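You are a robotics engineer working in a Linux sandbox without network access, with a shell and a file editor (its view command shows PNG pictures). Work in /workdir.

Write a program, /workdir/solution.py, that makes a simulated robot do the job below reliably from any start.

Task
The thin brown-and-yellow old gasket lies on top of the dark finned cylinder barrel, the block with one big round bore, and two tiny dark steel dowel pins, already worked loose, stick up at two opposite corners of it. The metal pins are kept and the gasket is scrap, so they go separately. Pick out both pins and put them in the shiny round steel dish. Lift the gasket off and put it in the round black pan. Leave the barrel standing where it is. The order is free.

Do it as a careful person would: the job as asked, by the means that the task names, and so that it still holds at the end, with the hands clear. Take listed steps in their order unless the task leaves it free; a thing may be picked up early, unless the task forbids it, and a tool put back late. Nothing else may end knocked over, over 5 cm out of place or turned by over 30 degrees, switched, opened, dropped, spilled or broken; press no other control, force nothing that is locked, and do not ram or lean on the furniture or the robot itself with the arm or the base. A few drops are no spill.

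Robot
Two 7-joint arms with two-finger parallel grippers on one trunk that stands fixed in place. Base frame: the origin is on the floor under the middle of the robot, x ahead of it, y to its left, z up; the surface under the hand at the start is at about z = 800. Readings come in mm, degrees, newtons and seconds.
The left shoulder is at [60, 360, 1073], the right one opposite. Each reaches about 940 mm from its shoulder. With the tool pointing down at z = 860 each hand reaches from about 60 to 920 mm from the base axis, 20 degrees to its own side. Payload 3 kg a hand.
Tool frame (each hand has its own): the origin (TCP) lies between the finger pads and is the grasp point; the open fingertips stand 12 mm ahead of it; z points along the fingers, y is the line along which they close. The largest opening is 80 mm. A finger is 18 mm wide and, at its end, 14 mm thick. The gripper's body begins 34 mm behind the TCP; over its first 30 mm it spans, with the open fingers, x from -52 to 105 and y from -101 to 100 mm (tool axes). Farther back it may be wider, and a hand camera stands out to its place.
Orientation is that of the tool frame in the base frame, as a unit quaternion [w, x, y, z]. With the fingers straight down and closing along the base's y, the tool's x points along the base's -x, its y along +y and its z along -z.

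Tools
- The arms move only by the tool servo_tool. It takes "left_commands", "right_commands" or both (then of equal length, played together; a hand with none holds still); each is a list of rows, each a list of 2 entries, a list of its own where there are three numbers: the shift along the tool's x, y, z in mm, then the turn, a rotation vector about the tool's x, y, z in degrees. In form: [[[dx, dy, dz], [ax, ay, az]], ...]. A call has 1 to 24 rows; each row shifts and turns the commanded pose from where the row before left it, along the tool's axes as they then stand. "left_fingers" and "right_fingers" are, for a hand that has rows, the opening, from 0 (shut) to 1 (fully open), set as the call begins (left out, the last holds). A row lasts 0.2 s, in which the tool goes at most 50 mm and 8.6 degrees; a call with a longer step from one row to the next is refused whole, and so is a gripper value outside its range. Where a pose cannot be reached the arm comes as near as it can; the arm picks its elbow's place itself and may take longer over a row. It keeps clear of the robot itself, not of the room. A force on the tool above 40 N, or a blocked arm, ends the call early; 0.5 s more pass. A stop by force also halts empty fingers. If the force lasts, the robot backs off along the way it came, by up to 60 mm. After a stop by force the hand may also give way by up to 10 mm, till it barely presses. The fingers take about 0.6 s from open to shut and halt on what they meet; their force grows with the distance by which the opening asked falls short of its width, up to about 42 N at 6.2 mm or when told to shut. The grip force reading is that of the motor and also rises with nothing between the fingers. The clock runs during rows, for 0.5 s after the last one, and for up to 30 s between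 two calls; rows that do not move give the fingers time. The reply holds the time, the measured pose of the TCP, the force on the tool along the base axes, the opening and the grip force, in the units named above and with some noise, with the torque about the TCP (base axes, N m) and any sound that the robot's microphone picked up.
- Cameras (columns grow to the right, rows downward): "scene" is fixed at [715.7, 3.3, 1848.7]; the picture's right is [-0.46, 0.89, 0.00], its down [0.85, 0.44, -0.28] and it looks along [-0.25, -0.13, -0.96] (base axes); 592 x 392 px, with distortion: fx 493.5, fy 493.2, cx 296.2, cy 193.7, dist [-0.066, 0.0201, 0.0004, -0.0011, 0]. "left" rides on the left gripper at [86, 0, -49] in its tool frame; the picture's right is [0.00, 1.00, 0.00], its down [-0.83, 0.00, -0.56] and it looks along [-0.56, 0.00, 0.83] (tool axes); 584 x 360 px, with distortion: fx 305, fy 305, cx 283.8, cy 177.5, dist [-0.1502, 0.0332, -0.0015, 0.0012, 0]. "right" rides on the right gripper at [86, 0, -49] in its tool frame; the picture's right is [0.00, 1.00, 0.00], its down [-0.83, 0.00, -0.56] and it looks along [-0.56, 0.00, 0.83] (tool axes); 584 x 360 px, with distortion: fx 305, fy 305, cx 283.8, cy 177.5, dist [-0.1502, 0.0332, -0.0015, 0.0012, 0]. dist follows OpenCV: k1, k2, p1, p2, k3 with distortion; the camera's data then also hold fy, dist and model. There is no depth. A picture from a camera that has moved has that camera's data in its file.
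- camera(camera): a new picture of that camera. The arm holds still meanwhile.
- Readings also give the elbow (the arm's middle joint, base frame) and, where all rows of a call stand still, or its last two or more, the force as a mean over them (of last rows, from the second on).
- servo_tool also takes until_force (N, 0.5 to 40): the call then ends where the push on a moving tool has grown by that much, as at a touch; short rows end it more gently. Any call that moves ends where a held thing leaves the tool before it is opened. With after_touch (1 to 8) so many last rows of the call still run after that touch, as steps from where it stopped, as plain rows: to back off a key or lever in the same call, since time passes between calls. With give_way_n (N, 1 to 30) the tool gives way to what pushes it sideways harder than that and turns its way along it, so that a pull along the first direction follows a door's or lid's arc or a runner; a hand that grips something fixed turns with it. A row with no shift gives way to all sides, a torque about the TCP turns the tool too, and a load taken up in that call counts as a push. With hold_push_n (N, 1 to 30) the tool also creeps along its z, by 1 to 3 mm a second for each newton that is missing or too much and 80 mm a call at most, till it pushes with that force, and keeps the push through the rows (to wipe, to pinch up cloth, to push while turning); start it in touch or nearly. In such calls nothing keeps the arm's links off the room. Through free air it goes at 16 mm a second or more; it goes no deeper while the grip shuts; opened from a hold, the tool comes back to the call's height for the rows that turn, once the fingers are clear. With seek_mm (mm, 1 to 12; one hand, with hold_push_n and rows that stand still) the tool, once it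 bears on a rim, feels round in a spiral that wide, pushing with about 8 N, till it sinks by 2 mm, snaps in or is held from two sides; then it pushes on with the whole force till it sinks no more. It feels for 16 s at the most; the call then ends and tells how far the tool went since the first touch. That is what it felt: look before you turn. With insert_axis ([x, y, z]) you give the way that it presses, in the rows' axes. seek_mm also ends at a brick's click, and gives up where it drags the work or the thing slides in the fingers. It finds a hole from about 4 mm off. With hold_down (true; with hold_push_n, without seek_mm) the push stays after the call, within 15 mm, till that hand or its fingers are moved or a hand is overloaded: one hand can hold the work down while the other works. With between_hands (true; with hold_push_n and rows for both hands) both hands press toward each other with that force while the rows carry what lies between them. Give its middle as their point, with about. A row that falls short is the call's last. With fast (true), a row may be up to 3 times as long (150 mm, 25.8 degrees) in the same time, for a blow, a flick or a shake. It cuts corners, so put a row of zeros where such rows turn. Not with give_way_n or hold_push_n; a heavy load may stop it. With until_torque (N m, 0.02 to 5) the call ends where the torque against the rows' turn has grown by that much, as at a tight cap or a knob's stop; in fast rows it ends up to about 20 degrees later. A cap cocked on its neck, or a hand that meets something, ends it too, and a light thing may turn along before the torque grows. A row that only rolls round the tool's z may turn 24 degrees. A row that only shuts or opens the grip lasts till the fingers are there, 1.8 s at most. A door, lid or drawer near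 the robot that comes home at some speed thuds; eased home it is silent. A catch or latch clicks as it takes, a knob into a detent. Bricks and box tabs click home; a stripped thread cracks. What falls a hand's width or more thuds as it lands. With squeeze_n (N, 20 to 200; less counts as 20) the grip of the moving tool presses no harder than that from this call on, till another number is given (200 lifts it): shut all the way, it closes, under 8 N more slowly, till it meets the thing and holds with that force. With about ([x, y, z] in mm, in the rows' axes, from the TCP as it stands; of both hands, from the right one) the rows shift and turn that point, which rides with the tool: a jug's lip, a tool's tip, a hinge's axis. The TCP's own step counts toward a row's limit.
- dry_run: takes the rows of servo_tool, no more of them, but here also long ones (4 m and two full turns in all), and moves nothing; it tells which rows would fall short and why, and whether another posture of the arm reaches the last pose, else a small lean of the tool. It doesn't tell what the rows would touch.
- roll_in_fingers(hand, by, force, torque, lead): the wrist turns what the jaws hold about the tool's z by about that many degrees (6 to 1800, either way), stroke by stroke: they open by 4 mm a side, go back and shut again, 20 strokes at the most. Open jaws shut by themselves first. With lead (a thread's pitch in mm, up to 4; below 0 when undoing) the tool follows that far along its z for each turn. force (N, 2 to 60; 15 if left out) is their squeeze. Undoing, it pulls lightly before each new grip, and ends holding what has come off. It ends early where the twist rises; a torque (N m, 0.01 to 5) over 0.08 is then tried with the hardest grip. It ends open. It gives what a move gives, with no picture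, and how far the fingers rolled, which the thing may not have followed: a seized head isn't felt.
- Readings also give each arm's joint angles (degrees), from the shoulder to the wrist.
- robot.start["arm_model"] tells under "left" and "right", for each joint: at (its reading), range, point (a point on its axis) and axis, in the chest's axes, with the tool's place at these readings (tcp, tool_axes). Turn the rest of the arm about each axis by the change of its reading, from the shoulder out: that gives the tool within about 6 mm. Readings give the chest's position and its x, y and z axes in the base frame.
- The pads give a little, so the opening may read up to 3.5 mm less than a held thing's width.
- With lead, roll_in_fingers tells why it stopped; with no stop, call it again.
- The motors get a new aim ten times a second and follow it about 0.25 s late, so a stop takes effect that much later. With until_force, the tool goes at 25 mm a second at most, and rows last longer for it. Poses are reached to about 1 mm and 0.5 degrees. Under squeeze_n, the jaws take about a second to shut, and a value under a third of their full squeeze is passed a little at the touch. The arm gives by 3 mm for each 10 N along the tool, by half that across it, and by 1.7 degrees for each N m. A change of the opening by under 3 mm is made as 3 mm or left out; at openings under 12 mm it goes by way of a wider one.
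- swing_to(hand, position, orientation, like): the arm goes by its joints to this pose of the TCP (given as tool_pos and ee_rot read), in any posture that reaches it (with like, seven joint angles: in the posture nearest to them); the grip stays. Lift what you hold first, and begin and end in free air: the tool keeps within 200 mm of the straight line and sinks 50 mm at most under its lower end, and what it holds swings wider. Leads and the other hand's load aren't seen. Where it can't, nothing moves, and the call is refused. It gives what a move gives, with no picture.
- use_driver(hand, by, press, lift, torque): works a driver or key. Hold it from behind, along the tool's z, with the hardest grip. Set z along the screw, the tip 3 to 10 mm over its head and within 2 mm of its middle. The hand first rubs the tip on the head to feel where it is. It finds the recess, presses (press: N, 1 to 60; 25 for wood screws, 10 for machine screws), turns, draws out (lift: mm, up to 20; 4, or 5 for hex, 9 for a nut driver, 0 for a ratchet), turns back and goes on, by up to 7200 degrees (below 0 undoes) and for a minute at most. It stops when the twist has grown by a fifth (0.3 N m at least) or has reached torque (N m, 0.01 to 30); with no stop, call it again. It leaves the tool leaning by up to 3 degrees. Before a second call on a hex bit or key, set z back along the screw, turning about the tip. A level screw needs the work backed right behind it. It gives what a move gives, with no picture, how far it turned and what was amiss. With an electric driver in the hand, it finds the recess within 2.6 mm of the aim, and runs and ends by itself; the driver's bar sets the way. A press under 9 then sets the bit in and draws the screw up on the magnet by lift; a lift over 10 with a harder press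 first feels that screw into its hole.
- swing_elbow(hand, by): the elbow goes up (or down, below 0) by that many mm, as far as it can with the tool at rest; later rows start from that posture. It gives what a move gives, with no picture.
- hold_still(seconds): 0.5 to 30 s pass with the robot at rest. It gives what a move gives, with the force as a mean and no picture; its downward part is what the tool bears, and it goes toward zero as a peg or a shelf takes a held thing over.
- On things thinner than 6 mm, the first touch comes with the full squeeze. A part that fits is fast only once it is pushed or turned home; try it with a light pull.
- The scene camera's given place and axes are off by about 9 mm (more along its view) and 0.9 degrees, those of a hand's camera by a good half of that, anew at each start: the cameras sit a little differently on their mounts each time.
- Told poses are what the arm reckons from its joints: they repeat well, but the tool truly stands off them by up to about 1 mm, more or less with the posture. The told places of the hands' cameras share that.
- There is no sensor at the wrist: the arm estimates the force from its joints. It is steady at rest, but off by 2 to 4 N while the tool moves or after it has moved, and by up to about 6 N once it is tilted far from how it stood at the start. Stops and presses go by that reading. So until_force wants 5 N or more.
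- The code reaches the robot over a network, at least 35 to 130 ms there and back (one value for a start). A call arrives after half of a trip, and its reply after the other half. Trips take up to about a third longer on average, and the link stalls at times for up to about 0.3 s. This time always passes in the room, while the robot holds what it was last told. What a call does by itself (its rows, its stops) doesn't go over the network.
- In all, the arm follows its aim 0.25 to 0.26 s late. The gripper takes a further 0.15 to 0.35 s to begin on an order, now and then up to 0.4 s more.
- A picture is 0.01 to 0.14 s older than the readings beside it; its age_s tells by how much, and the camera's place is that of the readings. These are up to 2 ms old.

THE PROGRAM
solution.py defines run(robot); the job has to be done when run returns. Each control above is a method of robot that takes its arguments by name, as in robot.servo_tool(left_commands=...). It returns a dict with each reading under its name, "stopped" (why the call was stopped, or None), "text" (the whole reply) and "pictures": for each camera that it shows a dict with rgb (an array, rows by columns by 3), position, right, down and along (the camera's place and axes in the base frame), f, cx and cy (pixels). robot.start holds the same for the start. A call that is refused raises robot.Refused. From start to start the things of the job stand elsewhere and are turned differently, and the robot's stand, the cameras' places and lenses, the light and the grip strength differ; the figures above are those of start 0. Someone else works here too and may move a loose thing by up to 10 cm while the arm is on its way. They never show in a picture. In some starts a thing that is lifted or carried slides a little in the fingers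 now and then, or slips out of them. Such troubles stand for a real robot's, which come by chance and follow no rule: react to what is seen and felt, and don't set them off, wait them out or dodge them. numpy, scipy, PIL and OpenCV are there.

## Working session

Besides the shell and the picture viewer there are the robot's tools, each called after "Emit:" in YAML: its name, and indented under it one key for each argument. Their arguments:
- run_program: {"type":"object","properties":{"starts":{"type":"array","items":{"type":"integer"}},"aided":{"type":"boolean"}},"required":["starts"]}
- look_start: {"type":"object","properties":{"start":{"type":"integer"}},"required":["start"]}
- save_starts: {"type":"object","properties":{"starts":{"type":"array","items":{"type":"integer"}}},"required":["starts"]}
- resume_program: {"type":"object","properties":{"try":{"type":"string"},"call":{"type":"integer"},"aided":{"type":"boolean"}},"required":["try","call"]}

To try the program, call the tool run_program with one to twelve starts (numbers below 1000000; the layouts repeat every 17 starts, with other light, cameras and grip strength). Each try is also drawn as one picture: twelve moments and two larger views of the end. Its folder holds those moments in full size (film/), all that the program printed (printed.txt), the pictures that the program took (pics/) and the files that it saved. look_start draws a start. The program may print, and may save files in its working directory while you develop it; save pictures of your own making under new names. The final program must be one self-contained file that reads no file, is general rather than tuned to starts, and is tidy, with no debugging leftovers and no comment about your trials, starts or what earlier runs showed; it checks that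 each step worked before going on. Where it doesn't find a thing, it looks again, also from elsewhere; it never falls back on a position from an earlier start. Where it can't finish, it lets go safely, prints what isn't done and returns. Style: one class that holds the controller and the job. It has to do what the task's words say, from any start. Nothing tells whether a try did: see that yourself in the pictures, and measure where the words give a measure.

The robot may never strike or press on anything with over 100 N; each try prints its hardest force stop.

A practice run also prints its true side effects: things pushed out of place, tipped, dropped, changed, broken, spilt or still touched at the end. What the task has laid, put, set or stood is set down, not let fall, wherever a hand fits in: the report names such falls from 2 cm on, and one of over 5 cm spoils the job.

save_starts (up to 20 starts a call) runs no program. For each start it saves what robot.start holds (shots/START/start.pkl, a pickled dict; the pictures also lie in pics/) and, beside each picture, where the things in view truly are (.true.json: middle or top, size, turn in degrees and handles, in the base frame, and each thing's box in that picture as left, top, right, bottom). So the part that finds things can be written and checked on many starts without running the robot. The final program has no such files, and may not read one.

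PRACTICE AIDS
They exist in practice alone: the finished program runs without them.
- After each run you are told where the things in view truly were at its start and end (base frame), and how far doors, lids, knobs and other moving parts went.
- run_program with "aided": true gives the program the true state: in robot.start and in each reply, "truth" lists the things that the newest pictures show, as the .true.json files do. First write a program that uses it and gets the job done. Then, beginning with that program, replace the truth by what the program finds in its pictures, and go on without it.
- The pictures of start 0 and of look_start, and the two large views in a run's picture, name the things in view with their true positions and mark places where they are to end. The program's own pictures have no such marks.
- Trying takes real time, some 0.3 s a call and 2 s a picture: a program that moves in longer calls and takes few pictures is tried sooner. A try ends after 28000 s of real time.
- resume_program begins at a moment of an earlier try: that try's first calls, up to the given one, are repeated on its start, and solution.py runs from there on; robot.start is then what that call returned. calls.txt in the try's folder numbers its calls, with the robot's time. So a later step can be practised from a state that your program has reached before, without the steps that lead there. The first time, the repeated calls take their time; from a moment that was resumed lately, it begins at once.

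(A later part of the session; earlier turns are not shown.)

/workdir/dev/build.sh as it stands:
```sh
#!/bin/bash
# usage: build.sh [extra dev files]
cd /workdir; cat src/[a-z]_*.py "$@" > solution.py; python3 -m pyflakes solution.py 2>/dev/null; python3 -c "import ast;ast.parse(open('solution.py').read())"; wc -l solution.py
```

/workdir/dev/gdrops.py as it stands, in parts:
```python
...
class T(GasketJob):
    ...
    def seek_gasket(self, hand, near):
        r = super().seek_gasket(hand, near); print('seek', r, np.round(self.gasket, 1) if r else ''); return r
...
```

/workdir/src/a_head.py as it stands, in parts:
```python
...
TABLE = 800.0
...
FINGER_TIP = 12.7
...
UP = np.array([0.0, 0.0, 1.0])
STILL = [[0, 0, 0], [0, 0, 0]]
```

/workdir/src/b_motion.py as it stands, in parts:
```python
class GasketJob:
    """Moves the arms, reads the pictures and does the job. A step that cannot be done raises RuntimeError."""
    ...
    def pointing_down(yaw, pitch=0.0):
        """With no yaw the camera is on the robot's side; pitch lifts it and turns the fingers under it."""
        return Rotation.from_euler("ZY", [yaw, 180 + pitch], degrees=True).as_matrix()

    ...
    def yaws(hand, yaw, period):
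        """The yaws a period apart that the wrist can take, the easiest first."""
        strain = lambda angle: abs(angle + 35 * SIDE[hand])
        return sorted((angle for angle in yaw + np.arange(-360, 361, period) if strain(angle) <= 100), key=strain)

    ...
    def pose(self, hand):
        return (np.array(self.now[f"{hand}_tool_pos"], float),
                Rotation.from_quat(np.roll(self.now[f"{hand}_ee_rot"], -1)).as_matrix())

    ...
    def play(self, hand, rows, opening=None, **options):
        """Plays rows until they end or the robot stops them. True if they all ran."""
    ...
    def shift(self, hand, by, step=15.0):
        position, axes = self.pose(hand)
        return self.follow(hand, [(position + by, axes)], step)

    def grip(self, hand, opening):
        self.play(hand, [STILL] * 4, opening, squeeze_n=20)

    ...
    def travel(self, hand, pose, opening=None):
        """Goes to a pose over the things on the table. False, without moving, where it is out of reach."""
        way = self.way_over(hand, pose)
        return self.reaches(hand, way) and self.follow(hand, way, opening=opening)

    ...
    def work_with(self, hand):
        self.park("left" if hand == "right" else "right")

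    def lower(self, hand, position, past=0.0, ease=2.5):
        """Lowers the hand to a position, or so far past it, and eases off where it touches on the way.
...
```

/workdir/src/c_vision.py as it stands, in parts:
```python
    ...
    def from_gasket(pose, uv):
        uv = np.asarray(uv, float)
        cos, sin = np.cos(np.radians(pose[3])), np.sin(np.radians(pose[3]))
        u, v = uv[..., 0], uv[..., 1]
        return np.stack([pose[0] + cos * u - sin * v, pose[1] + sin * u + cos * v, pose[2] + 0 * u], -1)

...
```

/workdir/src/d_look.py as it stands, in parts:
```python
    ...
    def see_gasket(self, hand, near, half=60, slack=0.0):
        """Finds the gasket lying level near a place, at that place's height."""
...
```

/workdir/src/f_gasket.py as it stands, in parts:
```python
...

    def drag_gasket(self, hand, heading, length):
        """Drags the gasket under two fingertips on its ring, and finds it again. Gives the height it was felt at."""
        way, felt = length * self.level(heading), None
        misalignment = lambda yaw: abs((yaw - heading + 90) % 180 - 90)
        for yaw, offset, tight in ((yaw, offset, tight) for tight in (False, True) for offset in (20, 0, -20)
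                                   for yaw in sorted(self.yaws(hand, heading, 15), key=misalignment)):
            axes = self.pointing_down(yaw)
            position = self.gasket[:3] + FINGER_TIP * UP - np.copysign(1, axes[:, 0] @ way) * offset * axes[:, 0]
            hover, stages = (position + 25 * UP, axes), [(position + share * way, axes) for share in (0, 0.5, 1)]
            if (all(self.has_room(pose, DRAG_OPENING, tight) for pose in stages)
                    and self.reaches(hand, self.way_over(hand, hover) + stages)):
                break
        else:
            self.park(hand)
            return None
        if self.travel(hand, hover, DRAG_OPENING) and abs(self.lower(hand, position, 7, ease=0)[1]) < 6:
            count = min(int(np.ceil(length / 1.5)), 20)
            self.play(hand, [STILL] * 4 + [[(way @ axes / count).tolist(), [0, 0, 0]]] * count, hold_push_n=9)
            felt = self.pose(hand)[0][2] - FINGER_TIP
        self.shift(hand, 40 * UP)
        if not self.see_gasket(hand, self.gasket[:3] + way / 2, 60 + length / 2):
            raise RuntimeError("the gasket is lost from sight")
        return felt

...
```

Emit:
run_program:
  starts: [65,66,67,68,69,70,71,72,73,76]

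```text
start 65: the program ran to its end; ended at 285 s after 235 calls; force stops 0; side effects: gasket was dropped, not set down; old head gasket was let fall 11 cm into its place; picture: runs/035_start65/film.png
truly, at the start (base frame, mm): dowel pin middle [645.0, -30.0, 896.0], turned -90.0 degrees; steel parts dish middle [614.0, -366.0, 821.0], turned 0.0 degrees; dowel pin middle [615.0, 30.0, 896.0], turned -90.0 degrees; old head gasket middle [645.0, -6.0, 889.0], turned -90.0 degrees; drain pan middle [435.0, 287.0, 826.0], turned 172.0 degrees; cylinder barrel middle [640.0, -2.0, 844.0], turned -90.0 degrees; air filter box middle [784.0, 488.0, 843.0], turned -90.0 degrees
truly, at the end (base frame, mm): dowel pin middle [625.0, -395.0, 821.0], turned -113.0 degrees; steel parts dish middle [614.0, -366.0, 821.0], turned 0.0 degrees; dowel pin middle [616.0, -366.0, 821.0], turned -122.0 degrees; old head gasket middle [422.0, 171.0, 829.0], turned -29.0 degrees; drain pan middle [435.0, 287.0, 826.0], turned 172.0 degrees
Both pins are in the dish.
dropped at 0.75 [ 438.   232.1 1013.4] 224.2 0.0
seek False 
Not done: the gasket is not in the pan (the gasket is not seen in the pan).

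start 66: the program ran to its end; ended at 715 s after 475 calls; force stops 2, the hardest at 40 N; side effects: none; picture: runs/035_start66/film.png
truly, at the start (base frame, mm): dowel pin middle [645.0, -30.0, 896.0], turned -90.0 degrees; steel parts dish middle [456.0, -62.0, 821.0], turned -85.0 degrees; dowel pin middle [615.0, 30.0, 896.0], turned -90.0 degrees; old head gasket middle [645.0, -6.0, 889.0], turned -90.0 degrees; drain pan middle [511.0, 239.0, 826.0], turned 69.0 degrees; cylinder barrel middle [640.0, -2.0, 844.0], turned -90.0 degrees; petrol bottle middle [882.0, 79.0, 843.0], turned 149.0 degrees
truly, at the end (base frame, mm): dowel pin middle [434.0, -80.0, 821.0], turned -85.0 degrees; steel parts dish middle [456.0, -62.0, 821.0], turned -85.0 degrees; dowel pin middle [457.0, -62.0, 821.0], turned -84.0 degrees; old head gasket middle [400.0, 45.0, 801.0], turned -149.0 degrees; drain pan middle [511.0, 239.0, 826.0], turned 69.0 degrees
Both pins are in the dish.
dropped at 0.5 [ 516.1  133.8 1016.2] 232.8 0.0
seek True [552.1 140.8 801.2 -74. ]
Not done: the gasket is not in the pan (the gasket does not slide over the edge).

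start 67: the program ran to its end; ended at 586 s after 395 calls; force stops 4, the hardest at 40 N; side effects: old head gasket was let fall 4 cm into its place; picture: runs/035_start67/film.png
truly, at the start (base frame, mm): dowel pin middle [645.0, 20.0, 896.0], turned -90.0 degrees; steel parts dish middle [453.0, -293.0, 821.0], turned 65.0 degrees; dowel pin middle [615.0, 80.0, 896.0], turned -90.0 degrees; old head gasket middle [645.0, 44.0, 889.0], turned -90.0 degrees; drain pan middle [524.0, 442.0, 826.0], turned -13.0 degrees; cylinder barrel middle [640.0, 48.0, 844.0], turned -90.0 degrees
truly, at the end (base frame, mm): dowel pin middle [423.0, -298.0, 821.0], turned -111.0 degrees; steel parts dish middle [453.0, -293.0, 821.0], turned 65.0 degrees; dowel pin middle [455.0, -292.0, 821.0], turned -125.0 degrees; old head gasket middle [520.0, 437.0, 805.0], turned -139.0 degrees; drain pan middle [524.0, 442.0, 826.0], turned -13.0 degrees
Both pins are in the dish.
dropped at 0.34 [ 533.1  197.5 1007.2] 237.4 0.0
seek True [508.1 329.5 801.2 -84. ]
The gasket is in the pan.

start 68: the program ran to its end; ended at 289 s after 221 calls; force stops 0; side effects: gasket was dropped, not set down; old head gasket was let fall 13 cm into its place; picture: runs/035_start68/film.png
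truly, at the start (base frame, mm): dowel pin middle [545.0, -30.0, 896.0], turned -90.0 degrees; steel parts dish middle [684.0, -271.0, 821.0], turned -70.0 degrees; dowel pin middle [515.0, 30.0, 896.0], turned -90.0 degrees; old head gasket middle [545.0, -6.0, 889.0], turned -90.0 degrees; drain pan middle [493.0, 160.0, 826.0], turned 96.0 degrees; cylinder barrel middle [540.0, -2.0, 844.0], turned -90.0 degrees; petrol bottle middle [782.0, 79.0, 843.0], turned 149.0 degrees; bottle cap middle [847.0, 188.0, 843.0], turned 149.0 degrees; air filter box middle [684.0, 488.0, 843.0], turned -90.0 degrees
truly, at the end (base frame, mm): dowel pin middle [657.0, -274.0, 821.0], turned -115.0 degrees; steel parts dish middle [684.0, -271.0, 821.0], turned -70.0 degrees; dowel pin middle [686.0, -270.0, 821.0], turned -126.0 degrees; old head gasket middle [490.0, 156.0, 805.0], turned -125.0 degrees; drain pan middle [493.0, 160.0, 826.0], turned 96.0 degrees; air filter box middle [684.0, 488.0, 843.0], turned -90.0 degrees; large spanner middle [600.0, 675.0, 804.0], turned 144.0 degrees
Both pins are in the dish.
dropped at 0.72 [ 457.5  143.3 1010.2] 272.7 0.0
The gasket is in the pan.

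start 69: the program ran to its end; ended at 370 s after 285 calls; force stops 0; side effects: none; picture: runs/035_start69/film.png
truly, at the start (base frame, mm): dowel pin middle [595.0, -80.0, 896.0], turned -90.0 degrees; steel parts dish middle [496.0, -413.0, 821.0], turned -150.0 degrees; dowel pin middle [565.0, -20.0, 896.0], turned -90.0 degrees; old head gasket middle [595.0, -56.0, 889.0], turned -90.0 degrees; drain pan middle [466.0, 173.0, 826.0], turned 120.0 degrees; cylinder barrel middle [590.0, -52.0, 844.0], turned -90.0 degrees; petrol bottle middle [832.0, 29.0, 843.0], turned 149.0 degrees; bottle cap middle [897.0, 138.0, 843.0], turned 149.0 degrees
truly, at the end (base frame, mm): dowel pin middle [468.0, -408.0, 821.0], turned -128.0 degrees; steel parts dish middle [496.0, -413.0, 821.0], turned -150.0 degrees; dowel pin middle [497.0, -413.0, 821.0], turned -146.0 degrees; old head gasket middle [470.0, 171.0, 805.0], turned -64.0 degrees; drain pan middle [467.0, 175.0, 826.0], turned 120.0 degrees; air filter box middle [734.0, 438.0, 843.0], turned -90.0 degrees; pressure plate middle [684.0, 545.0, 812.0], turned -90.0 degrees
Both pins are in the dish.
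dropped at 0.53 [ 470.4   85.  1009.7] 203.5 0.0
seek True [406.4  56.  801.2  10. ]
The gasket is in the pan.

start 70: the program ran to its end; ended at 571 s after 390 calls; force stops 1, the hardest at 40 N; side effects: none; picture: runs/035_start70/film.png
truly, at the start (base frame, mm): dowel pin middle [545.0, 70.0, 896.0], turned -90.0 degrees; steel parts dish middle [764.0, -143.0, 821.0], turned 118.0 degrees; dowel pin middle [515.0, 130.0, 896.0], turned -90.0 degrees; old head gasket middle [545.0, 94.0, 889.0], turned -90.0 degrees; drain pan middle [480.0, 287.0, 826.0], turned 134.0 degrees; cylinder barrel middle [540.0, 98.0, 844.0], turned -90.0 degrees; petrol bottle middle [782.0, 179.0, 843.0], turned 149.0 degrees; bottle cap middle [847.0, 288.0, 843.0], turned 149.0 degrees
truly, at the end (base frame, mm): dowel pin middle [737.0, -151.0, 821.0], turned -117.0 degrees; steel parts dish middle [764.0, -143.0, 821.0], turned 118.0 degrees; dowel pin middle [767.0, -142.0, 821.0], turned -118.0 degrees; old head gasket middle [290.0, -13.0, 801.0], turned -103.0 degrees; drain pan middle [480.0, 287.0, 826.0], turned 134.0 degrees; air filter box middle [684.0, 588.0, 843.0], turned -90.0 degrees
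Both pins are in the dish.
dropped at 0.12 [ 452.5  144.7 1006.6] 218.5 0.0
seek True [ 441.5  134.7  801.2 -168. ]
Not done: the gasket is not in the pan (the gasket cannot be gripped).

start 71: the program ran to its end; ended at 282 s after 240 calls; force stops 0; side effects: gasket was dropped, not set down; old head gasket was let fall 9 cm into its place; picture: runs/035_start71/film.png
truly, at the start (base frame, mm): dowel pin middle [695.0, -80.0, 896.0], turned -90.0 degrees; steel parts dish middle [517.0, -349.0, 821.0], turned -68.0 degrees; dowel pin middle [665.0, -20.0, 896.0], turned -90.0 degrees; old head gasket middle [695.0, -56.0, 889.0], turned -90.0 degrees; drain pan middle [595.0, 124.0, 826.0], turned -10.0 degrees; cylinder barrel middle [690.0, -52.0, 844.0], turned -90.0 degrees; petrol bottle middle [932.0, 29.0, 843.0], turned 149.0 degrees; air filter box middle [834.0, 438.0, 843.0], turned -90.0 degrees
truly, at the end (base frame, mm): dowel pin middle [502.0, -335.0, 821.0], turned -129.0 degrees; steel parts dish middle [517.0, -349.0, 821.0], turned -68.0 degrees; dowel pin middle [548.0, -347.0, 821.0], turned -118.0 degrees; old head gasket middle [603.0, 13.0, 801.0], turned -86.0 degrees; drain pan middle [595.0, 124.0, 826.0], turned -10.0 degrees
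Both pins are in the dish.
dropped at 0.4 [ 591.7   41.9 1009. ] 245.4 0.0
seek True [588.7  16.9 801.2   4. ]
Not done: the gasket is not in the pan (the gasket cannot be brought to the table's edge).

start 72: the program ran to its end; ended at 268 s after 214 calls; force stops 0; side effects: gasket was dropped, not set down; old head gasket was let fall 11 cm into its place; picture: runs/035_start72/film.png
truly, at the start (base frame, mm): dowel pin middle [495.0, 20.0, 896.0], turned -90.0 degrees; steel parts dish middle [602.0, -268.0, 821.0], turned 116.0 degrees; dowel pin middle [465.0, 80.0, 896.0], turned -90.0 degrees; old head gasket middle [495.0, 44.0, 889.0], turned -90.0 degrees; drain pan middle [444.0, 283.0, 826.0], turned 61.0 degrees; cylinder barrel middle [490.0, 48.0, 844.0], turned -90.0 degrees; petrol bottle middle [732.0, 129.0, 843.0], turned 149.0 degrees; air filter box middle [634.0, 538.0, 843.0], turned -90.0 degrees; bottle cap middle [797.0, 238.0, 843.0], turned 149.0 degrees; scouring pad middle [920.0, -220.0, 805.0]; paint brush middle [880.0, -360.0, 808.0], turned 5.0 degrees
truly, at the end (base frame, mm): dowel pin middle [606.0, -244.0, 821.0], turned -130.0 degrees; steel parts dish middle [602.0, -268.0, 821.0], turned 116.0 degrees; dowel pin middle [605.0, -268.0, 821.0], turned -125.0 degrees; old head gasket middle [453.0, 182.0, 830.0], turned -114.0 degrees; drain pan middle [444.0, 283.0, 826.0], turned 61.0 degrees; air filter box middle [634.0, 538.0, 843.0], turned -90.0 degrees; pressure plate middle [584.0, 645.0, 812.0], turned -90.0 degrees
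Both pins are in the dish.
dropped at 0.72 [ 407.3  232.  1010.8] 221.6 0.0
seek False 
Not done: the gasket is not in the pan (the gasket is not seen in the pan).

start 73: the program ran to its end; ended at 414 s after 298 calls; force stops 1, the hardest at 40 N; side effects: gasket on the floor; picture: runs/035_start73/film.png
truly, at the start (base frame, mm): dowel pin middle [545.0, -80.0, 896.0], turned -90.0 degrees; steel parts dish middle [702.0, -373.0, 821.0], turned 74.0 degrees; dowel pin middle [515.0, -20.0, 896.0], turned -90.0 degrees; old head gasket middle [545.0, -56.0, 889.0], turned -90.0 degrees; drain pan middle [464.0, 414.0, 826.0], turned -136.0 degrees; cylinder barrel middle [540.0, -52.0, 844.0], turned -90.0 degrees; petrol bottle middle [782.0, 29.0, 843.0], turned 149.0 degrees; air filter box middle [684.0, 438.0, 843.0], turned -90.0 degrees
truly, at the end (base frame, mm): dowel pin middle [674.0, -370.0, 821.0], turned -123.0 degrees; steel parts dish middle [702.0, -373.0, 821.0], turned 74.0 degrees; dowel pin middle [704.0, -372.0, 821.0], turned -123.0 degrees; drain pan middle [464.0, 414.0, 826.0], turned -136.0 degrees; air filter box middle [684.0, 438.0, 843.0], turned -90.0 degrees; pressure plate middle [634.0, 545.0, 812.0], turned -90.0 degrees; large spanner middle [600.0, 625.0, 804.0], turned 144.0 degrees; engine bracket middle [605.0, 648.0, 802.0], turned 144.0 degrees; medium spanner middle [592.0, 698.0, 803.0], turned 136.0 degrees
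Both pins are in the dish.
dropped at 0.31 [ 444.3  109.9 1008.8] 236.1 0.0
seek True [368.3  85.9 801.2  12. ]
Not done: the gasket is not in the pan (the gasket cannot be gripped).

start 76: the program ran to its end; ended at 441 s after 328 calls; force stops 2, the hardest at 40 N; side effects: none; picture: runs/035_start76/film.png
truly, at the start (base frame, mm): dowel pin middle [595.0, -30.0, 896.0], turned -90.0 degrees; steel parts dish middle [671.0, -324.0, 821.0], turned 79.0 degrees; dowel pin middle [565.0, 30.0, 896.0], turned -90.0 degrees; old head gasket middle [595.0, -6.0, 889.0], turned -90.0 degrees; drain pan middle [502.0, 372.0, 826.0], turned -73.0 degrees; cylinder barrel middle [590.0, -2.0, 844.0], turned -90.0 degrees; air filter box middle [734.0, 488.0, 843.0], turned -90.0 degrees; petrol bottle middle [832.0, 79.0, 843.0], turned 149.0 degrees; bottle cap middle [897.0, 188.0, 843.0], turned 149.0 degrees
truly, at the end (base frame, mm): dowel pin middle [644.0, -323.0, 821.0], turned -118.0 degrees; steel parts dish middle [671.0, -324.0, 821.0], turned 79.0 degrees; dowel pin middle [673.0, -322.0, 821.0], turned -132.0 degrees; old head gasket middle [499.0, 377.0, 805.0], turned 126.0 degrees; drain pan middle [502.0, 372.0, 826.0], turned -73.0 degrees; air filter box middle [734.0, 488.0, 843.0], turned -90.0 degrees
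Both pins are in the dish.
dropped at 0.15 [ 498.7   74.9 1009.2] 215.9 0.0
seek True [554.7 189.9 801.2 -14. ]
The gasket is in the pan.
```

```bash
cd /workdir; for s in 66 70 71 73 67; do echo == $s; awk '/seek_gasket/{f=1} f' runs/035_start$s/log.txt | sed 's/||.*//; s/(the readings are.*//' | cut -c1-200 | grep "push\|> drag\|find_outline\|table_edge (\|pinch\|grip left 0\|line_up False\|< lower (True,[1-9]\|> slide" | sed 's/^ *//; s/find_outline pic.*-> /   at /; s/ T\[.*\] / /; s/(left hand).*//; s/drag_gasket //' | tr '\n' ';' | sed 's/;>/\n>/g' | cut -c1-260; echo; done
```

```text
== 66
   at ([552.1, 141.8, 801.2, -74.0],0.67) cpu0.2;   at ([552.1, 140.8, 801.2, -74.0],0.81) cpu0.2;find_table_edge (pic,pic,pic) [309.5, 60.0, 800.0] 144.50 -> ((179.00,-368.41),0.85) cpu0.2
> left -150.00 80;push t284.8 p[495.7, 83.4, 813.1] F[4.2, 2.4, 8.6] None ;   at ([538.5, 134.8, 801.2, -74.0],0.83) cpu0.2
> left -150.00 80;push t304.6 p[481.2, 76.9, 813.2] F[4.8, 2.3, 9.5] None ;   at ([530.8, 129.8, 801.2, -74.0],0.86) cpu0.2
> left -165.00 80;push t324.3 p[464.0, 91.4, 812.3] F[0.5, 2.1, 7.6] None ;   at ([501.2, 112.4, 801.2, -66.0],0.85) cpu0.2
> left -150.00 80;push t345.6 p[434.4, 73.0, 813.1] F[4.9, 3.2, 7.2] None ;   at ([481.5, 96.4, 801.2, -66.0],0.89) cpu0.2
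> left 180.00 40.00;push t366.9 p[454.9, 78.9, 813.3] F[5.2, 1.9, 8.8] None ;   at ([471.5, 97.4, 801.2, -64.0],0.88) cpu0.2
> left -165.00 40.00;push t388.2 p[444.9, 103.4, 813.2] F[2.7, 2.1, 8.2] None ;   at ([459.2, 91.3, 801.2, -66.0],0.89) cpu0.2
> left 180.00 40.00;push t409.9 p[438.7, 105.1, 812.5] F[2.5, 0.0, -1.3] stopped in row 24 ;   at ([455.2, 90.3, 801.2, -66.0],0.90) cpu0.1
> left 150.00 40.00;push t430.5 p[429.2, 87.5, 812.6] F[5.7, -5.8, 8.8] None ;   at ([453.9, 91.3, 801.2, -66.0],0.89) cpu0.2
> left 135.00 40.00;push t452.1 p[433.5, 97.2, 813.0] F[1.9, -3.4, 8.2] None ;   at ([444.8, 101.4, 801.2, -64.0],0.91) cpu0.2
> left -135.00 40.00;push t472.3 p[435.7, 84.0, 813.4] F[2.2, 4.1, 13.0] None ;   at ([429.6, 89.3, 801.2, -62.0],0.88) cpu0.1
> left 105.00 40.00;push t491.4 p[409.7, 107.5, 813.4] F[1.5, -2.8, 7.2] None ;   at ([426.4, 105.6, 801.2, -60.0],0.89) cpu0.2
> left -94.45 62.51;push t508.5 p[436.7, 108.1, 813.4] F[0.5, 0.0, 1.4] stopped in row 10 ;   at ([426.0, 102.4, 801.2, -60.0],0.90) cpu0.1
> left -94.28 59.32;push t528.1 p[433.3, 59.4, 812.6] F[0.9, 6.4, 6.5] None ;   at ([421.8, 75.9, 801.2, -60.0],0.90) cpu0.2
> right -90.37 32.58;push t552.9 p[422.3, 66.2, 813.5] F[-0.3, 3.5, 7.5] None ;   at ([421.7, 66.6, 801.2, -60.0],0.86) cpu0.2
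> right -90.26 23.29;push t573.6 p[422.0, 65.6, 813.3] F[0.3, 3.6, 8.7] None ;   at ([421.6, 61.9, 801.2, -62.0],0.88) cpu0.2
> slide_over left (179.00,-368.41) (-26,-25) 359.00
> left 179.00 29.12;push t599.6 p[414.4, 60.8, 813.5] F[3.8, -0.7, 8.5] None ;   at ([408.1, 60.2, 801.2, -60.0],0.84) cpu0.2
> left 179.00 15.25;push t616.0 p[414.7, 59.6, 813.6] F[4.3, -0.3, 9.4] None ;   at ([403.5, 60.3, 801.2, -60.0],0.88) cpu0.2
> left 179.00 10.62;push t631.8 p[415.5, 58.7, 813.4] F[4.3, 0.9, 8.3] None ;   at ([401.2, 60.4, 801.2, -60.0],0.86) cpu0.2
> left 179.00 8.31;push t647.3 p[414.6, 59.6, 813.3] F[1.7, 1.8, 7.2] None ;   at ([399.0, 60.5, 801.2, -60.0],0.87) cpu0.2
> left 179.00 6.16;push t662.4 p[415.6, 59.8, 813.6] F[4.5, -0.7, 9.2] None ;   at ([397.9, 60.5, 801.2, -60.0],0.84) cpu0.2
> left 179.00 5.08;push t677.4 p[415.3, 59.2, 813.4] F[5.4, 2.1, 9.7] None ;   at ([398.4, 59.6, 801.2, -60.0],0.85) cpu0.2
> left 179.00 5.56;push t692.5 p[415.5, 58.1, 813.6] F[3.7, -1.1, 8.6] None ;   at ([397.6, 60.6, 801.2, -60.0],0.88) cpu0.2
> left 179.00 4.76;push t707.0 p[415.2, 59.7, 813.4] F[3.7, 1.8, 8.6] None ;   at ([398.2, 59.7, 801.2, -60.0],0.85) cpu0.2;

== 70
   at ([441.5, 134.7, 801.2, -168.0],0.93) cpu0.2;   at ([441.5, 134.7, 801.2, -168.0],0.93) cpu0.2;find_table_edge (pic,pic,pic) [303.2, 60.0, 800.0] 138.25 -> ((180.50,-271.76),0.82) cpu0.2
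> left 180.00 80;push t264.5 p[406.1, 129.6, 813.2] F[0.5, -0.1, -1.6] stopped in row 10 ;   at ([429.5, 133.7, 801.2, -168.0],0.94) cpu0.2
> right -135.00 40.00;push t288.1 p[384.8, 101.5, 813.5] F[2.3, 1.3, 9.4] None ;   at ([410.4, 115.6, 801.2, -166.0],0.93) cpu0.2
> right -134.62 80;push t305.8 p[355.5, 59.3, 813.4] F[4.0, 3.1, 8.3] None ;   at ([363.3, 66.1, 801.2, -172.0],0.93) cpu0.2
> right -135.19 32.79;push t323.9 p[357.2, 60.6, 813.4] F[4.5, 2.3, 10.1] None ;   at ([345.6, 51.5, 801.2, -172.0],0.93) cpu0.2
> slide_over left (180.50,-271.76) (55,0) 360.50
> left 180.50 31.27;push t348.3 p[336.0, 51.0, 813.2] F[3.6, 1.3, 8.8] None ;   at ([317.0, 50.4, 801.2, -172.0],0.86) cpu0.2
> pinch_gasket left ([258.4, 42.7, 805.8],z[0.77, 0.01, -0.64]) 360.50;grip left 0 -> None | t365.7 p[258.3, 42.2, 807.8] F[0.5, 0.5, 2.9] w7.8 ;< pinch_gasket False;   at ([304.0, 48.4, 801.2, -172.0],0.77) cpu0.2
> slide_over left (180.50,-271.76) (55,0) 360.50
> pinch_gasket left ([245.4, 40.7, 806.5],z[0.77, 0.01, -0.64]) 360.50;grip left 0 -> None | t401.5 p[245.4, 40.2, 806.9] F[-1.0, 1.5, 2.7] w6.2 ;< pinch_gasket False;   at ([299.0, 42.4, 801.2, -180.0],0.71) cpu0.2
> slide_over left (180.50,-271.76) (55,0) 346.50
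> pinch_gasket left ([240.0, 43.4, 806.5],z[0.74, -0.18, -0.64]) 346.50;grip left 0 -> None | t437.4 p[239.6, 43.7, 806.6] F[-0.3, 0.7, -0.1] w0.0 ;< pinch_gasket False;   at ([343.0, -10.6, 801.2, 178.0],0.92) cpu0.2
> slide_over left (180.50,-271.76) (55,0) 346.50
> left 180.50 29.54;push t475.6 p[336.4, -10.6, 813.2] F[5.4, -1.0, 11.0] None ;   at ([319.2, -12.7, 801.2, -180.0],0.87) cpu0.1
> left 180.50 5.70;push t489.4 p[336.0, -12.9, 813.1] F[2.9, 2.9, 8.7] None ;   at ([315.4, -12.8, 801.2, -180.0],0.82) cpu0.1
> pinch_gasket left ([256.3, -11.8, 805.7],z[0.74, -0.18, -0.64]) 346.50;grip left 0 -> None | t507.2 p[256.2, -12.5, 806.2] F[-0.2, 0.9, 2.3] w7.8 ;< pinch_gasket False;   at ([307.4, -12.8, 801.2, 178.0],0.77) cpu0.2
> slide_over left (180.50,-271.76) (55,0) 374.50
> pinch_gasket left ([248.4, -11.9, 806.5],z[0.74, 0.19, -0.64]) 374.50;grip left 0 -> None | t544.1 p[249.2, -12.0, 807.3] F[-1.1, 1.0, 1.7] w7.2 ;< pinch_gasket False;   at ([302.4, -9.8, 801.2, 166.0],0.74) cpu0.2;

== 71
   at ([588.7, 16.9, 801.2, 4.0],0.70) cpu0.2;   at ([588.7, 16.9, 801.2, 4.0],0.85) cpu0.2;find_table_edge (pic,pic,pic) [341.5, 60.0, 800.0] 176.50 -> ((180.50,-422.01),0.95) cpu0.3
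> left -120.00 40.00
> left -120.00 40.00
> left -120.00 40.00
> left -120.00 40.00
> left -120.00 40.00
> left -120.00 40.00
> left -120.00 40.00
> left -120.00 40.00
> left -120.00 40.00
> left -120.00 40.00
> left -120.00 40.00
> left -120.00 40.00
> left -120.00 40.00
> left -120.00 40.00
> left -120.00 40.00
> left -120.00 40.00
> left -120.00 40.00
> left -120.00 40.00
> left -120.00 40.00
> left -120.00 40.00;

== 73
   at ([369.3, 85.9, 801.2, 12.0],0.91) cpu0.2;   at ([368.3, 85.9, 801.2, 12.0],0.89) cpu0.2;find_table_edge (pic,pic,pic) [266.6, 60.0, 800.0] 101.65 -> ((180.00,-269.65),0.96) cpu0.1
> right -138.65 70.88;push t290.9 p[333.5, 54.8, 813.5] F[3.2, 0.8, 9.2] None ;   at ([332.7, 54.5, 801.2, 12.0],0.89) cpu0.2
> right -138.80 23.40;push t309.0 p[330.4, 53.1, 813.2] F[2.3, 1.5, 9.0] None ;   at ([320.9, 44.8, 801.2, 14.0],0.90) cpu0.2
> slide_over left (180.00,-269.65) (-26,25) 360.00
> left 180.00 31.47;push t333.6 p[309.9, 45.1, 812.9] F[4.9, 0.0, 10.5] None ;   at ([294.2, 42.8, 801.2, 14.0],0.83) cpu0.2
> left 180.00 4.73;push t348.1 p[312.4, 42.4, 813.2] F[0.2, -0.5, -0.2] stopped in row 8 ;   at ([292.8, 41.8, 801.2, 14.0],0.86) cpu0.2
> left 180.00 3.37;push t362.0 p[310.1, 41.3, 813.3] F[3.4, 2.3, 8.2] None ;   at ([291.1, 41.8, 801.2, 14.0],0.87) cpu0.2
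> pinch_gasket left ([255.7, 59.7, 805.9],z[0.77, -0.0, -0.64]) 360.00;grip left 0 -> None | t379.6 p[255.3, 59.6, 806.1] F[1.1, 2.1, 1.6] w0.0 ;< pinch_gasket False;   at ([295.1, 40.8, 801.2, -170.0],0.14) cpu0.2;   at ([294.1, 95.8, 801.2, -180.0],0.16) cpu

== 67
   at ([509.1, 328.5, 801.2, -84.0],0.92) cpu0.2;   at ([508.1, 329.5, 801.2, -84.0],0.90) cpu0.2;find_table_edge (pic,pic,pic) [309.5, 60.0, 800.0] 144.50 -> ((180.00,-370.50),0.94) cpu0.2
> left -105.00 40.00;push t289.4 p[497.7, 291.3, 813.5] F[0.5, 3.9, 8.4] None ;   at ([500.9, 302.2, 801.2, -82.0],0.90) cpu0.2
> left -106.36 80;push t308.2 p[500.6, 301.1, 813.5] F[0.0, 0.5, 1.3] stopped in row 7 ;   at ([501.7, 299.8, 801.2, -82.0],0.90) cpu0.2
> left -106.66 80;push t329.4 p[484.7, 243.2, 813.5] F[-0.7, 0.1, 2.0] stopped in row 21 ;   at ([492.2, 261.5, 801.2, -84.0],0.91) cpu0.2
> left -107.06 80;push t348.6 p[489.3, 235.2, 813.5] F[-0.5, 0.7, 2.1] stopped in row 17 ;   at ([484.5, 232.2, 801.2, -82.0],0.91) cpu0.2
> left -107.53 80;push t368.8 p[466.4, 175.2, 813.2] F[0.7, 4.0, 9.7] None ;   at ([471.4, 178.1, 801.2, -82.0],0.91) cpu0.2
> left -109.19 80;push t388.5 p[472.1, 178.2, 813.4] F[0.0, -0.5, 2.5] stopped in row 11 ;   at ([467.3, 162.3, 801.2, -82.0],0.90) cpu0.2
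> left -109.81 80;push t410.5 p[447.6, 105.7, 813.4] F[1.4, 5.7, 9.8] None ;   at ([450.7, 110.7, 801.2, -78.0],0.90) cpu0.2
> left -112.20 63.86;push t432.9 p[434.0, 69.9, 813.6] F[0.7, 4.2, 9.7] None ;   at ([437.6, 71.1, 801.2, -78.0],0.90) cpu0.2
> left -119.49 22.48;push t454.9 p[436.9, 68.7, 813.5] F[-0.4, 2.9, 10.0] None ;   at ([431.1, 56.3, 801.2, -76.0],0.90) cpu0.2
> slide_over left (180.00,-370.50) (-26,-25) 360.00
> left 180.00 40;push t474.6 p[412.9, 55.8, 813.3] F[4.1, 2.6, 10.5] None ;   at ([407.1, 55.3, 801.2, -74.0],0.87) cpu0.1
> left 180.00 16.91;push t490.6 p[411.7, 54.7, 813.4] F[2.7, 0.1, 8.8] None ;   at ([397.7, 55.3, 801.2, -76.0],0.86) cpu0.2
> left 180.00 8.11;push t505.3 p[410.4, 55.1, 813.6] F[1.3, -0.2, 6.9] None ;   at ([392.6, 54.3, 801.2, -76.0],0.84) cpu0.2
> left 180.00 3.05;push t519.4 p[412.2, 54.0, 813.5] F[2.9, 0.4, 8.9] None ;   at ([392.1, 54.3, 801.2, -74.0],0.83) cpu0.2
> pinch_gasket left ([357.7, 72.4, 805.5],z[0.87, -0.0, -0.5]) 360.00;grip left 0 -> None | t537.4 p[358.5, 73.1, 807.1] F[0.9, -1.6, 6.4] w8.4 ;< pinch_gasket True;   at ([516.0, 451.0, 805.0, -50.0],0.87) cpu0.2;
```

```bash
cd /workdir; ls runs | head -12; for r in 002_start0 003_start0 004_start0 005_start0 007_start0 008_start0 009_start0; do echo == $r; tail -n 12 runs/$r/printed.txt | cut -c1-200; done; tail -n 32 dev/e3.py | cut -c1-200
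```

```text
002_start0
003_start0
004_start0
005_start0
006_start0
006_start3
006_start4
007_start0
008_start0
009_start0
010_start1
010_start15
== 002_start0
right_torque: [-0.02, -0.26, 0.09]
right_grip_width: 80.0
right_gripper_force: 0.1
right_joint angles: [50.5, 15.4, -7.7, 118.8, -32.5, 46.2, 102.4]
right_elbow: [172.0, -241.1, 1356.0]
right hand out of reach, approached as far as the arm can: row 1 (row 1: the arm would meet the other arm; short by 7.0 mm and 7.0 degrees)
right joints allow a turn about the tool's z of: [20.0, -30.0]
chest position: [-0.0, 0.1, 1073.0]
chest axes: [[1.0, 0.0, 0.0], [0.0, 1.0, 0.0], [0.0, 0.0, 1.0]]
taken
dict_keys(['stopped', 'text', 'taken', 'truth', 'pictures'])
[{'name': 'dowel pin', 'centre': [545.0, -30.0, 896.0], 'size': [8.0, 8.0, 14.0], 'yaw': -90.0, 'tilt': 0, 'foot_top_z': [889.0, 903.0]}, {'name': 'steel parts dish', 'centre': [684.0, -271.0, 821.0],
== 003_start0
right_grip_width: 7.7
right_gripper_force: 19.5
right_joint angles: [0.2, 36.7, 8.2, 103.9, -7.7, 39.9, -47.7]
right_elbow: [314.0, -347.1, 1277.1]
right joints allow a turn about the tool's z of: [200.0, -190.0]
chest position: [-0.0, 0.1, 1073.0]
chest axes: [[1.0, 0.0, 0.0], [0.0, 1.0, 0.0], [0.0, 0.0, 1.0]]
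stopped in row 6 (right hand): the force on the tool changed by as much as was asked; the commanded pose now lies on the row's line, as far along as the tool got
grip right 20 -> 19.5 0.1 F [-2.0, -0.5, 0.0] [704.3, -271.3, 828.3] None
go right [ 704. -271.  940.] err [-1.4 -0.4 -0.6] rot 0.43 F [-1.2, 0.5, -0.6] w 19.5 0.0 None t 42.9 []
[{'name': 'dowel pin', 'centre': [665.0, -270.0, 821.0], 'size': [8.0, 8.0, 14.0], 'yaw': -90.0, 'tilt': 0, 'foot_top_z': [814.0, 828.0]}, {'name': 'dowel pin', 'centre': [704.0, -272.0, 821.0], 'size
go right [ 500. -350. 1100.] err [ 0.4  2.  -0.2] rot 0.43 F [-1.5, 0.7, -0.5] w 19.5 0.2 None t 44.9 []
== 004_start0
-20 45 410 every row is in reach
-20 45 460 every row is in reach
-20 45 610 every row is in reach
-45 20 410 left hand would fall short: row 3 (row 3: joint 5 at its end (1 is at the shoulder); short by 14.0 mm and 10.0 degrees; no clear posture reaches the last pose from here; it does with the to
-45 20 460 left hand would fall short: row 3 (row 3: joint 5 at its end (1 is at the shoulder); short by 14.0 mm and 10.0 degrees; no clear posture reaches the last pose from here; it does with the to
-45 20 610 every row is in reach
-45 30 410 every row is in reach
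-45 30 460 every row is in reach
-45 30 610 every row is in reach
-45 45 410 every row is in reach
-45 45 460 every row is in reach
-45 45 610 every row is in reach
== 005_start0
go left [472.   25.5 896.5] err [ 0.3  0.3 -3.2] rot 0.57 F [3.2, -0.4, 2.5] w 9.0 17.2 None t 88.5 []
    old head gasket [511.0, -12.0, 889.0] -102.0 0 [888.0, 890.0] [92.0, 102.0, 1.0]
    cylinder barrel [540.0, -2.0, 844.0] -91.0 0 [800.0, 888.0] [108.0, 111.0, 88.0]
go left [472.   25.5 911.5] err [ 0.7  0.1 -1.2] rot 0.20 F [3.8, 0.4, 1.1] w 5.4 18.4 None t 90.3 []
    old head gasket [512.0, -13.0, 899.0] -102.0 12 [886.0, 912.0] [92.0, 102.0, 1.0]
    cylinder barrel [540.0, -2.0, 844.0] -91.0 0 [800.0, 888.0] [108.0, 111.0, 88.0]
go left [472.   25.5 931.5] err [ 0.8 -0.7  0.1] rot 0.33 F [3.3, -1.3, 1.4] w 2.2 18.9 None t 92.3 []
    old head gasket [509.0, -13.0, 912.0] -102.0 27 [884.0, 940.0] [92.0, 102.0, 1.0]
    cylinder barrel [540.0, -2.0, 844.0] -91.0 0 [800.0, 888.0] [108.0, 111.0, 88.0]
go left [472.   25.5 966.5] err [-0.3  0.2 -1.1] rot 0.59 F [3.9, 0.3, -1.0] w 1.0 19.6 None t 94.9 []
    old head gasket [505.0, -13.0, 941.0] -101.0 36 [906.0, 976.0] [92.0, 102.0, 1.0]
    cylinder barrel [540.0, -2.0, 844.0] -91.0 0 [800.0, 888.0] [108.0, 111.0, 88.0]
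== 007_start0
go left [490.  -52.  888.7] err [-16.3  -0.7   0.9] rot 0.58 F [0.7, -1.0, 0.4] w 0.0 32.4 stopped in row 20 (left hand): the force on the tool changed by as much as was asked; the commanded pose now 
BARREL v -52 z 876 face 487.7
    old head gasket [529.0, -9.0, 889.0] -96.0 0 [888.0, 889.0] [92.0, 102.0, 1.0]
    cylinder barrel [546.0, -3.0, 844.0] -93.0 0 [800.0, 888.0] [108.0, 111.0, 88.0]
go left [440.  -52.  888.7] err [ 0.6 -0.3 -0.6] rot 0.30 F [0.6, -0.4, 0.0] w 0.0 31.7 None t 133.3 []
go left [440.  -52.  880.7] err [-0.5  0.3 -0.5] rot 0.20 F [0.8, -0.1, 0.7] w 0.0 33.4 None t 134.1 []
go left [490.  -52.  880.7] err [-12.   -0.3   0. ] rot 0.42 F [0.5, -0.1, -0.3] w 0.0 32.6 stopped in row 23 (left hand): the force on the tool changed by as much as was asked; the commanded pose now
BARREL v -52 z 868 face 492.0
    old head gasket [531.0, -10.0, 889.0] -93.0 0 [888.0, 889.0] [92.0, 102.0, 1.0]
    cylinder barrel [548.0, -3.0, 844.0] -90.0 0 [800.0, 888.0] [108.0, 111.0, 88.0]
go left [440.  -52.  880.7] err [ 0.   0.9 -0.2] rot 0.38 F [0.2, 0.1, 0.8] w 0.0 32.5 None t 140.8 []
    old head gasket [531.0, -10.0, 889.0] -93.0 0 [888.0, 889.0] [92.0, 102.0, 1.0]
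== 008_start0
    old head gasket [516.0, -6.0, 889.0] -88.0 0 [888.0, 889.0] [92.0, 102.0, 1.0]
    drain pan [493.0, 160.0, 826.0] 96.0 0 [800.0, 853.0] [152.0, 148.0, 53.0]
go left [474.6 186.  898.4] err [ 0.2 -0.1  0.3] rot 0.44 F [3.1, 0.2, -0.4] w 80.0 0.1 None t 104.9 []
    old head gasket [516.0, -6.0, 889.0] -88.0 0 [888.0, 889.0] [92.0, 102.0, 1.0]
    drain pan [493.0, 160.0, 826.0] 96.0 0 [800.0, 853.0] [152.0, 148.0, 53.0]
go left [471.6 186.  902.5] err [-0.2  0.  -0.2] rot 0.34 F [2.2, -1.4, -1.1] w 80.0 0.0 None t 105.9 []
    old head gasket [516.0, -6.0, 889.0] -88.0 0 [888.0, 889.0] [92.0, 102.0, 1.0]
    drain pan [493.0, 160.0, 826.0] 96.0 0 [800.0, 853.0] [152.0, 148.0, 53.0]
go left [ 471.6  186.  1002.5] err [-0.8  0.  -0.2] rot 0.30 F [1.9, -0.5, -0.3] w 80.0 0.0 None t 107.9 []
go left [ 493.  160. 1020.] err [0.1 0.5 0.6] rot 0.28 F [0.4, -0.4, -0.1] w 80.0 0.1 None t 109.7 []
    old head gasket [516.0, -6.0, 889.0] -88.0 0 [888.0, 889.0] [92.0, 102.0, 1.0]
    drain pan [493.0, 160.0, 826.0] 96.0 0 [800.0, 853.0] [152.0, 148.0, 53.0]
== 009_start0
    old head gasket [493.0, 155.0, 805.0] -91.0 0 [804.0, 805.0] [92.0, 102.0, 1.0]
    drain pan [493.0, 160.0, 826.0] 96.0 0 [800.0, 853.0] [152.0, 148.0, 53.0]
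go left [474.6 186.  898.4] err [-0.4  0.  -0.3] rot 0.41 F [2.7, -0.4, 1.0] w 80.0 0.1 None t 109.2 []
    old head gasket [493.0, 155.0, 805.0] -91.0 0 [804.0, 805.0] [92.0, 102.0, 1.0]
    drain pan [493.0, 160.0, 826.0] 96.0 0 [800.0, 853.0] [152.0, 148.0, 53.0]
go left [471.6 186.  902.5] err [ 0.4 -0.6  0.5] rot 0.52 F [2.9, -0.1, -0.6] w 80.0 0.1 None t 110.2 []
    old head gasket [493.0, 155.0, 805.0] -91.0 0 [804.0, 805.0] [92.0, 102.0, 1.0]
    drain pan [493.0, 160.0, 826.0] 96.0 0 [800.0, 853.0] [152.0, 148.0, 53.0]
go left [ 471.6  186.  1002.5] err [-0.4  0.9 -1.1] rot 0.25 F [3.2, 0.5, -0.8] w 80.0 0.1 None t 112.2 []
go left [ 493.  160. 1020.] err [ 0.7 -0.6  1.4] rot 0.43 F [-1.1, 0.1, -0.1] w 80.0 0.1 None t 114.0 []
    old head gasket [493.0, 155.0, 805.0] -91.0 0 [804.0, 805.0] [92.0, 102.0, 1.0]
    drain pan [493.0, 160.0, 826.0] 96.0 0 [800.0, 853.0] [152.0, 148.0, 53.0]
def run(robot):
    d = Dev(robot)
    h = 'left'
    b = np.array([530., 0, 889])
    p, R = d.look_pose(b+[-20,0,10], 330, 90, -35)
    d.go('right', [500, -330, 1060], down(70))
    d.go('right', p, R)
    R = down(0)
    d.go(h, b + [20, 0, 80], R, fingers=40/80)
    d.go(h, b + [20, 0, 20], R)
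    o = d.go(h, b + [20, 0, 8], R, step=1.5, until_force=5)
    print(o['text'])
    d.snap(h); show(d.snap('right'))
    o = d.servo(h, [[[3,0,0],[0,0,0]]]*11, hold_push_n=4)
    print(o['text'])
    d.snap(h); show(d.snap('right'))
    p, R = d.pose(h)
    d.go(h, p + [0,0,90], R, step=15)
    show(d.snap(h)); d.snap('right')
    d.go(h, [430, 60, 1000], down(-90))
    p, R = d.pose(h)
    for psi in (20, 0, -20, -45):
        for th in (20, 30, 45):
            for x in (410, 460, 610):
                rows = d.rows(p, R, np.array([x, 26., 890]), side(psi, th), 1000, 30)
                o = robot.dry_run(left_commands=rows)
                print(psi, th, x, o['text'])
```

```bash
cd /workdir; cat > dev/e16.py <<'E'

def run(robot):
    J = GasketJob(robot); h = 'right'
    J.barrel = np.array([529.5, 48.2, 889.1, 0.5]); J.vessels = {'dish': np.array([492., -384, 841]), 'pan': np.array([385., 369, 853])}
    J.mount['left'] = np.array([0.1, 4.1, 2.2, 0.3, 0.0, 0.1]); J.mount['right'] = np.array([-4.8, -4.0, -10.7, -0.3, -0.1, 0.1])
    J.work_with(h)
    print(J.seek_gasket(h, np.array([330, 180, 800.])), J.gasket)
    for uv, along, opening, up in (((-29, 0), 0, 16, 0.3), ((-29, 0), 0, 16, 0.0), ((-5, 0), 90, 76, 0.3), ((-5, 0), 90, 76, 0.0), ((30, 0), 0, 14, 0.2), ((-29, 0), 0, 16, -0.6)):
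        spot = J.from_gasket(J.gasket, uv)
        yaw = J.yaws(h, J.gasket[3] + along + 90, 180)[0]; axes = J.pointing_down(yaw)
        position = np.append(spot[:2], TABLE + FINGER_TIP)
        J.travel(h, (position + 25 * UP, axes), opening); r = J.lower(h, position, 5, ease=0)
        J.play(h, [[[0, 0, -up], [0, 0, 0]], STILL]); p = J.pose(h)[0]; F = J.now[h + '_contact_force']
        J.grip(h, 0); w = J.now[h + '_grip_width']; st = J.now['stopped']
        J.shift(h, 15 * UP, 3.0); w2 = J.now[h + '_grip_width']
        print(uv, up, r, p, F, 'w', w, w2, st)
        if w2 > 1.5: J.shift(h, -13 * UP, 3.0); J.grip(h, opening)
        J.shift(h, 40 * UP); print('  ', J.see_gasket(h, J.gasket), J.gasket)
E
dev/build.sh dev/e16.py
```

```text
1135 solution.py
```

Emit:
resume_program:
  try: "030_start64"
  call: 213

```text
start 64: the program ran to its end; ended at 400 s after 86 calls; force stops 2, the hardest at 40 N; side effects: none; picture: runs/036_start64/film.png
truly, at the start (base frame, mm): dowel pin middle [545.0, 20.0, 896.0], turned -90.0 degrees; steel parts dish middle [492.0, -384.0, 821.0], turned -131.0 degrees; dowel pin middle [515.0, 80.0, 896.0], turned -90.0 degrees; old head gasket middle [545.0, 44.0, 889.0], turned -90.0 degrees; drain pan middle [395.0, 318.0, 826.0], turned -150.0 degrees; cylinder barrel middle [540.0, 48.0, 844.0], turned -90.0 degrees; petrol bottle middle [782.0, 129.0, 843.0], turned 149.0 degrees
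truly, at the end (base frame, mm): steel parts dish middle [492.0, -384.0, 821.0], turned -131.0 degrees; old head gasket middle [330.0, 191.0, 801.0], turned -71.0 degrees; drain pan middle [385.0, 369.0, 826.0], turned -149.0 degrees; cylinder barrel middle [540.0, 48.0, 844.0], turned -90.0 degrees; air filter box middle [684.0, 538.0, 843.0], turned -90.0 degrees; pressure plate middle [634.0, 645.0, 812.0], turned -90.0 degrees
True [326.  180.  801.2  14. ]
(-29, 0) 0.3 (True, np.float64(-0.20000000000004547)) [298.3 172.9 812.5] [-0.1, 1.3, 1.1] w 4.1 0.0 None
   True [322.  178.  801.2  16. ]
(-29, 0) 0.0 (True, np.float64(-0.20000000000004547)) [294.1 170.2 812.5] [-1.0, 2.9, 0.7] w 0.0 0.0 None
   True [321.  176.  801.2  16. ]
(-5, 0) 0.3 (True, np.float64(-0.6000000000000227)) [316.3 174.5 812.1] [0.1, 1.4, 1.2] w 64.8 57.2 None
   True [317.  179.  801.2  18. ]
(-5, 0) 0.0 (True, np.float64(-0.10000000000002274)) [312.1 178.2 812.6] [-1.1, 0.5, 0.0] w 0.0 0.0 None
   True [314.  193.  801.2  18. ]
(30, 0) 0.2 (True, np.float64(-0.3000000000000682)) [343.5 201.5 812.4] [-0.9, 1.3, 0.4] w 0.0 0.0 stopped in row 2 (right hand): the held thing left the tool; the commanded pose is now the measured one
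   True [315.  192.  801.2  18. ]
(-29, 0) -0.6 (True, np.float64(-0.3000000000000682)) [287.6 183.5 812.5] [0.7, 0.0, 1.1] w 8.4 8.4 stopped in row 1 (right hand): the force on the tool passed its limit at 40 N (the readings are from after the stop); the commanded pose is now the measured one
   True [314.  191.  801.2  20. ]
```

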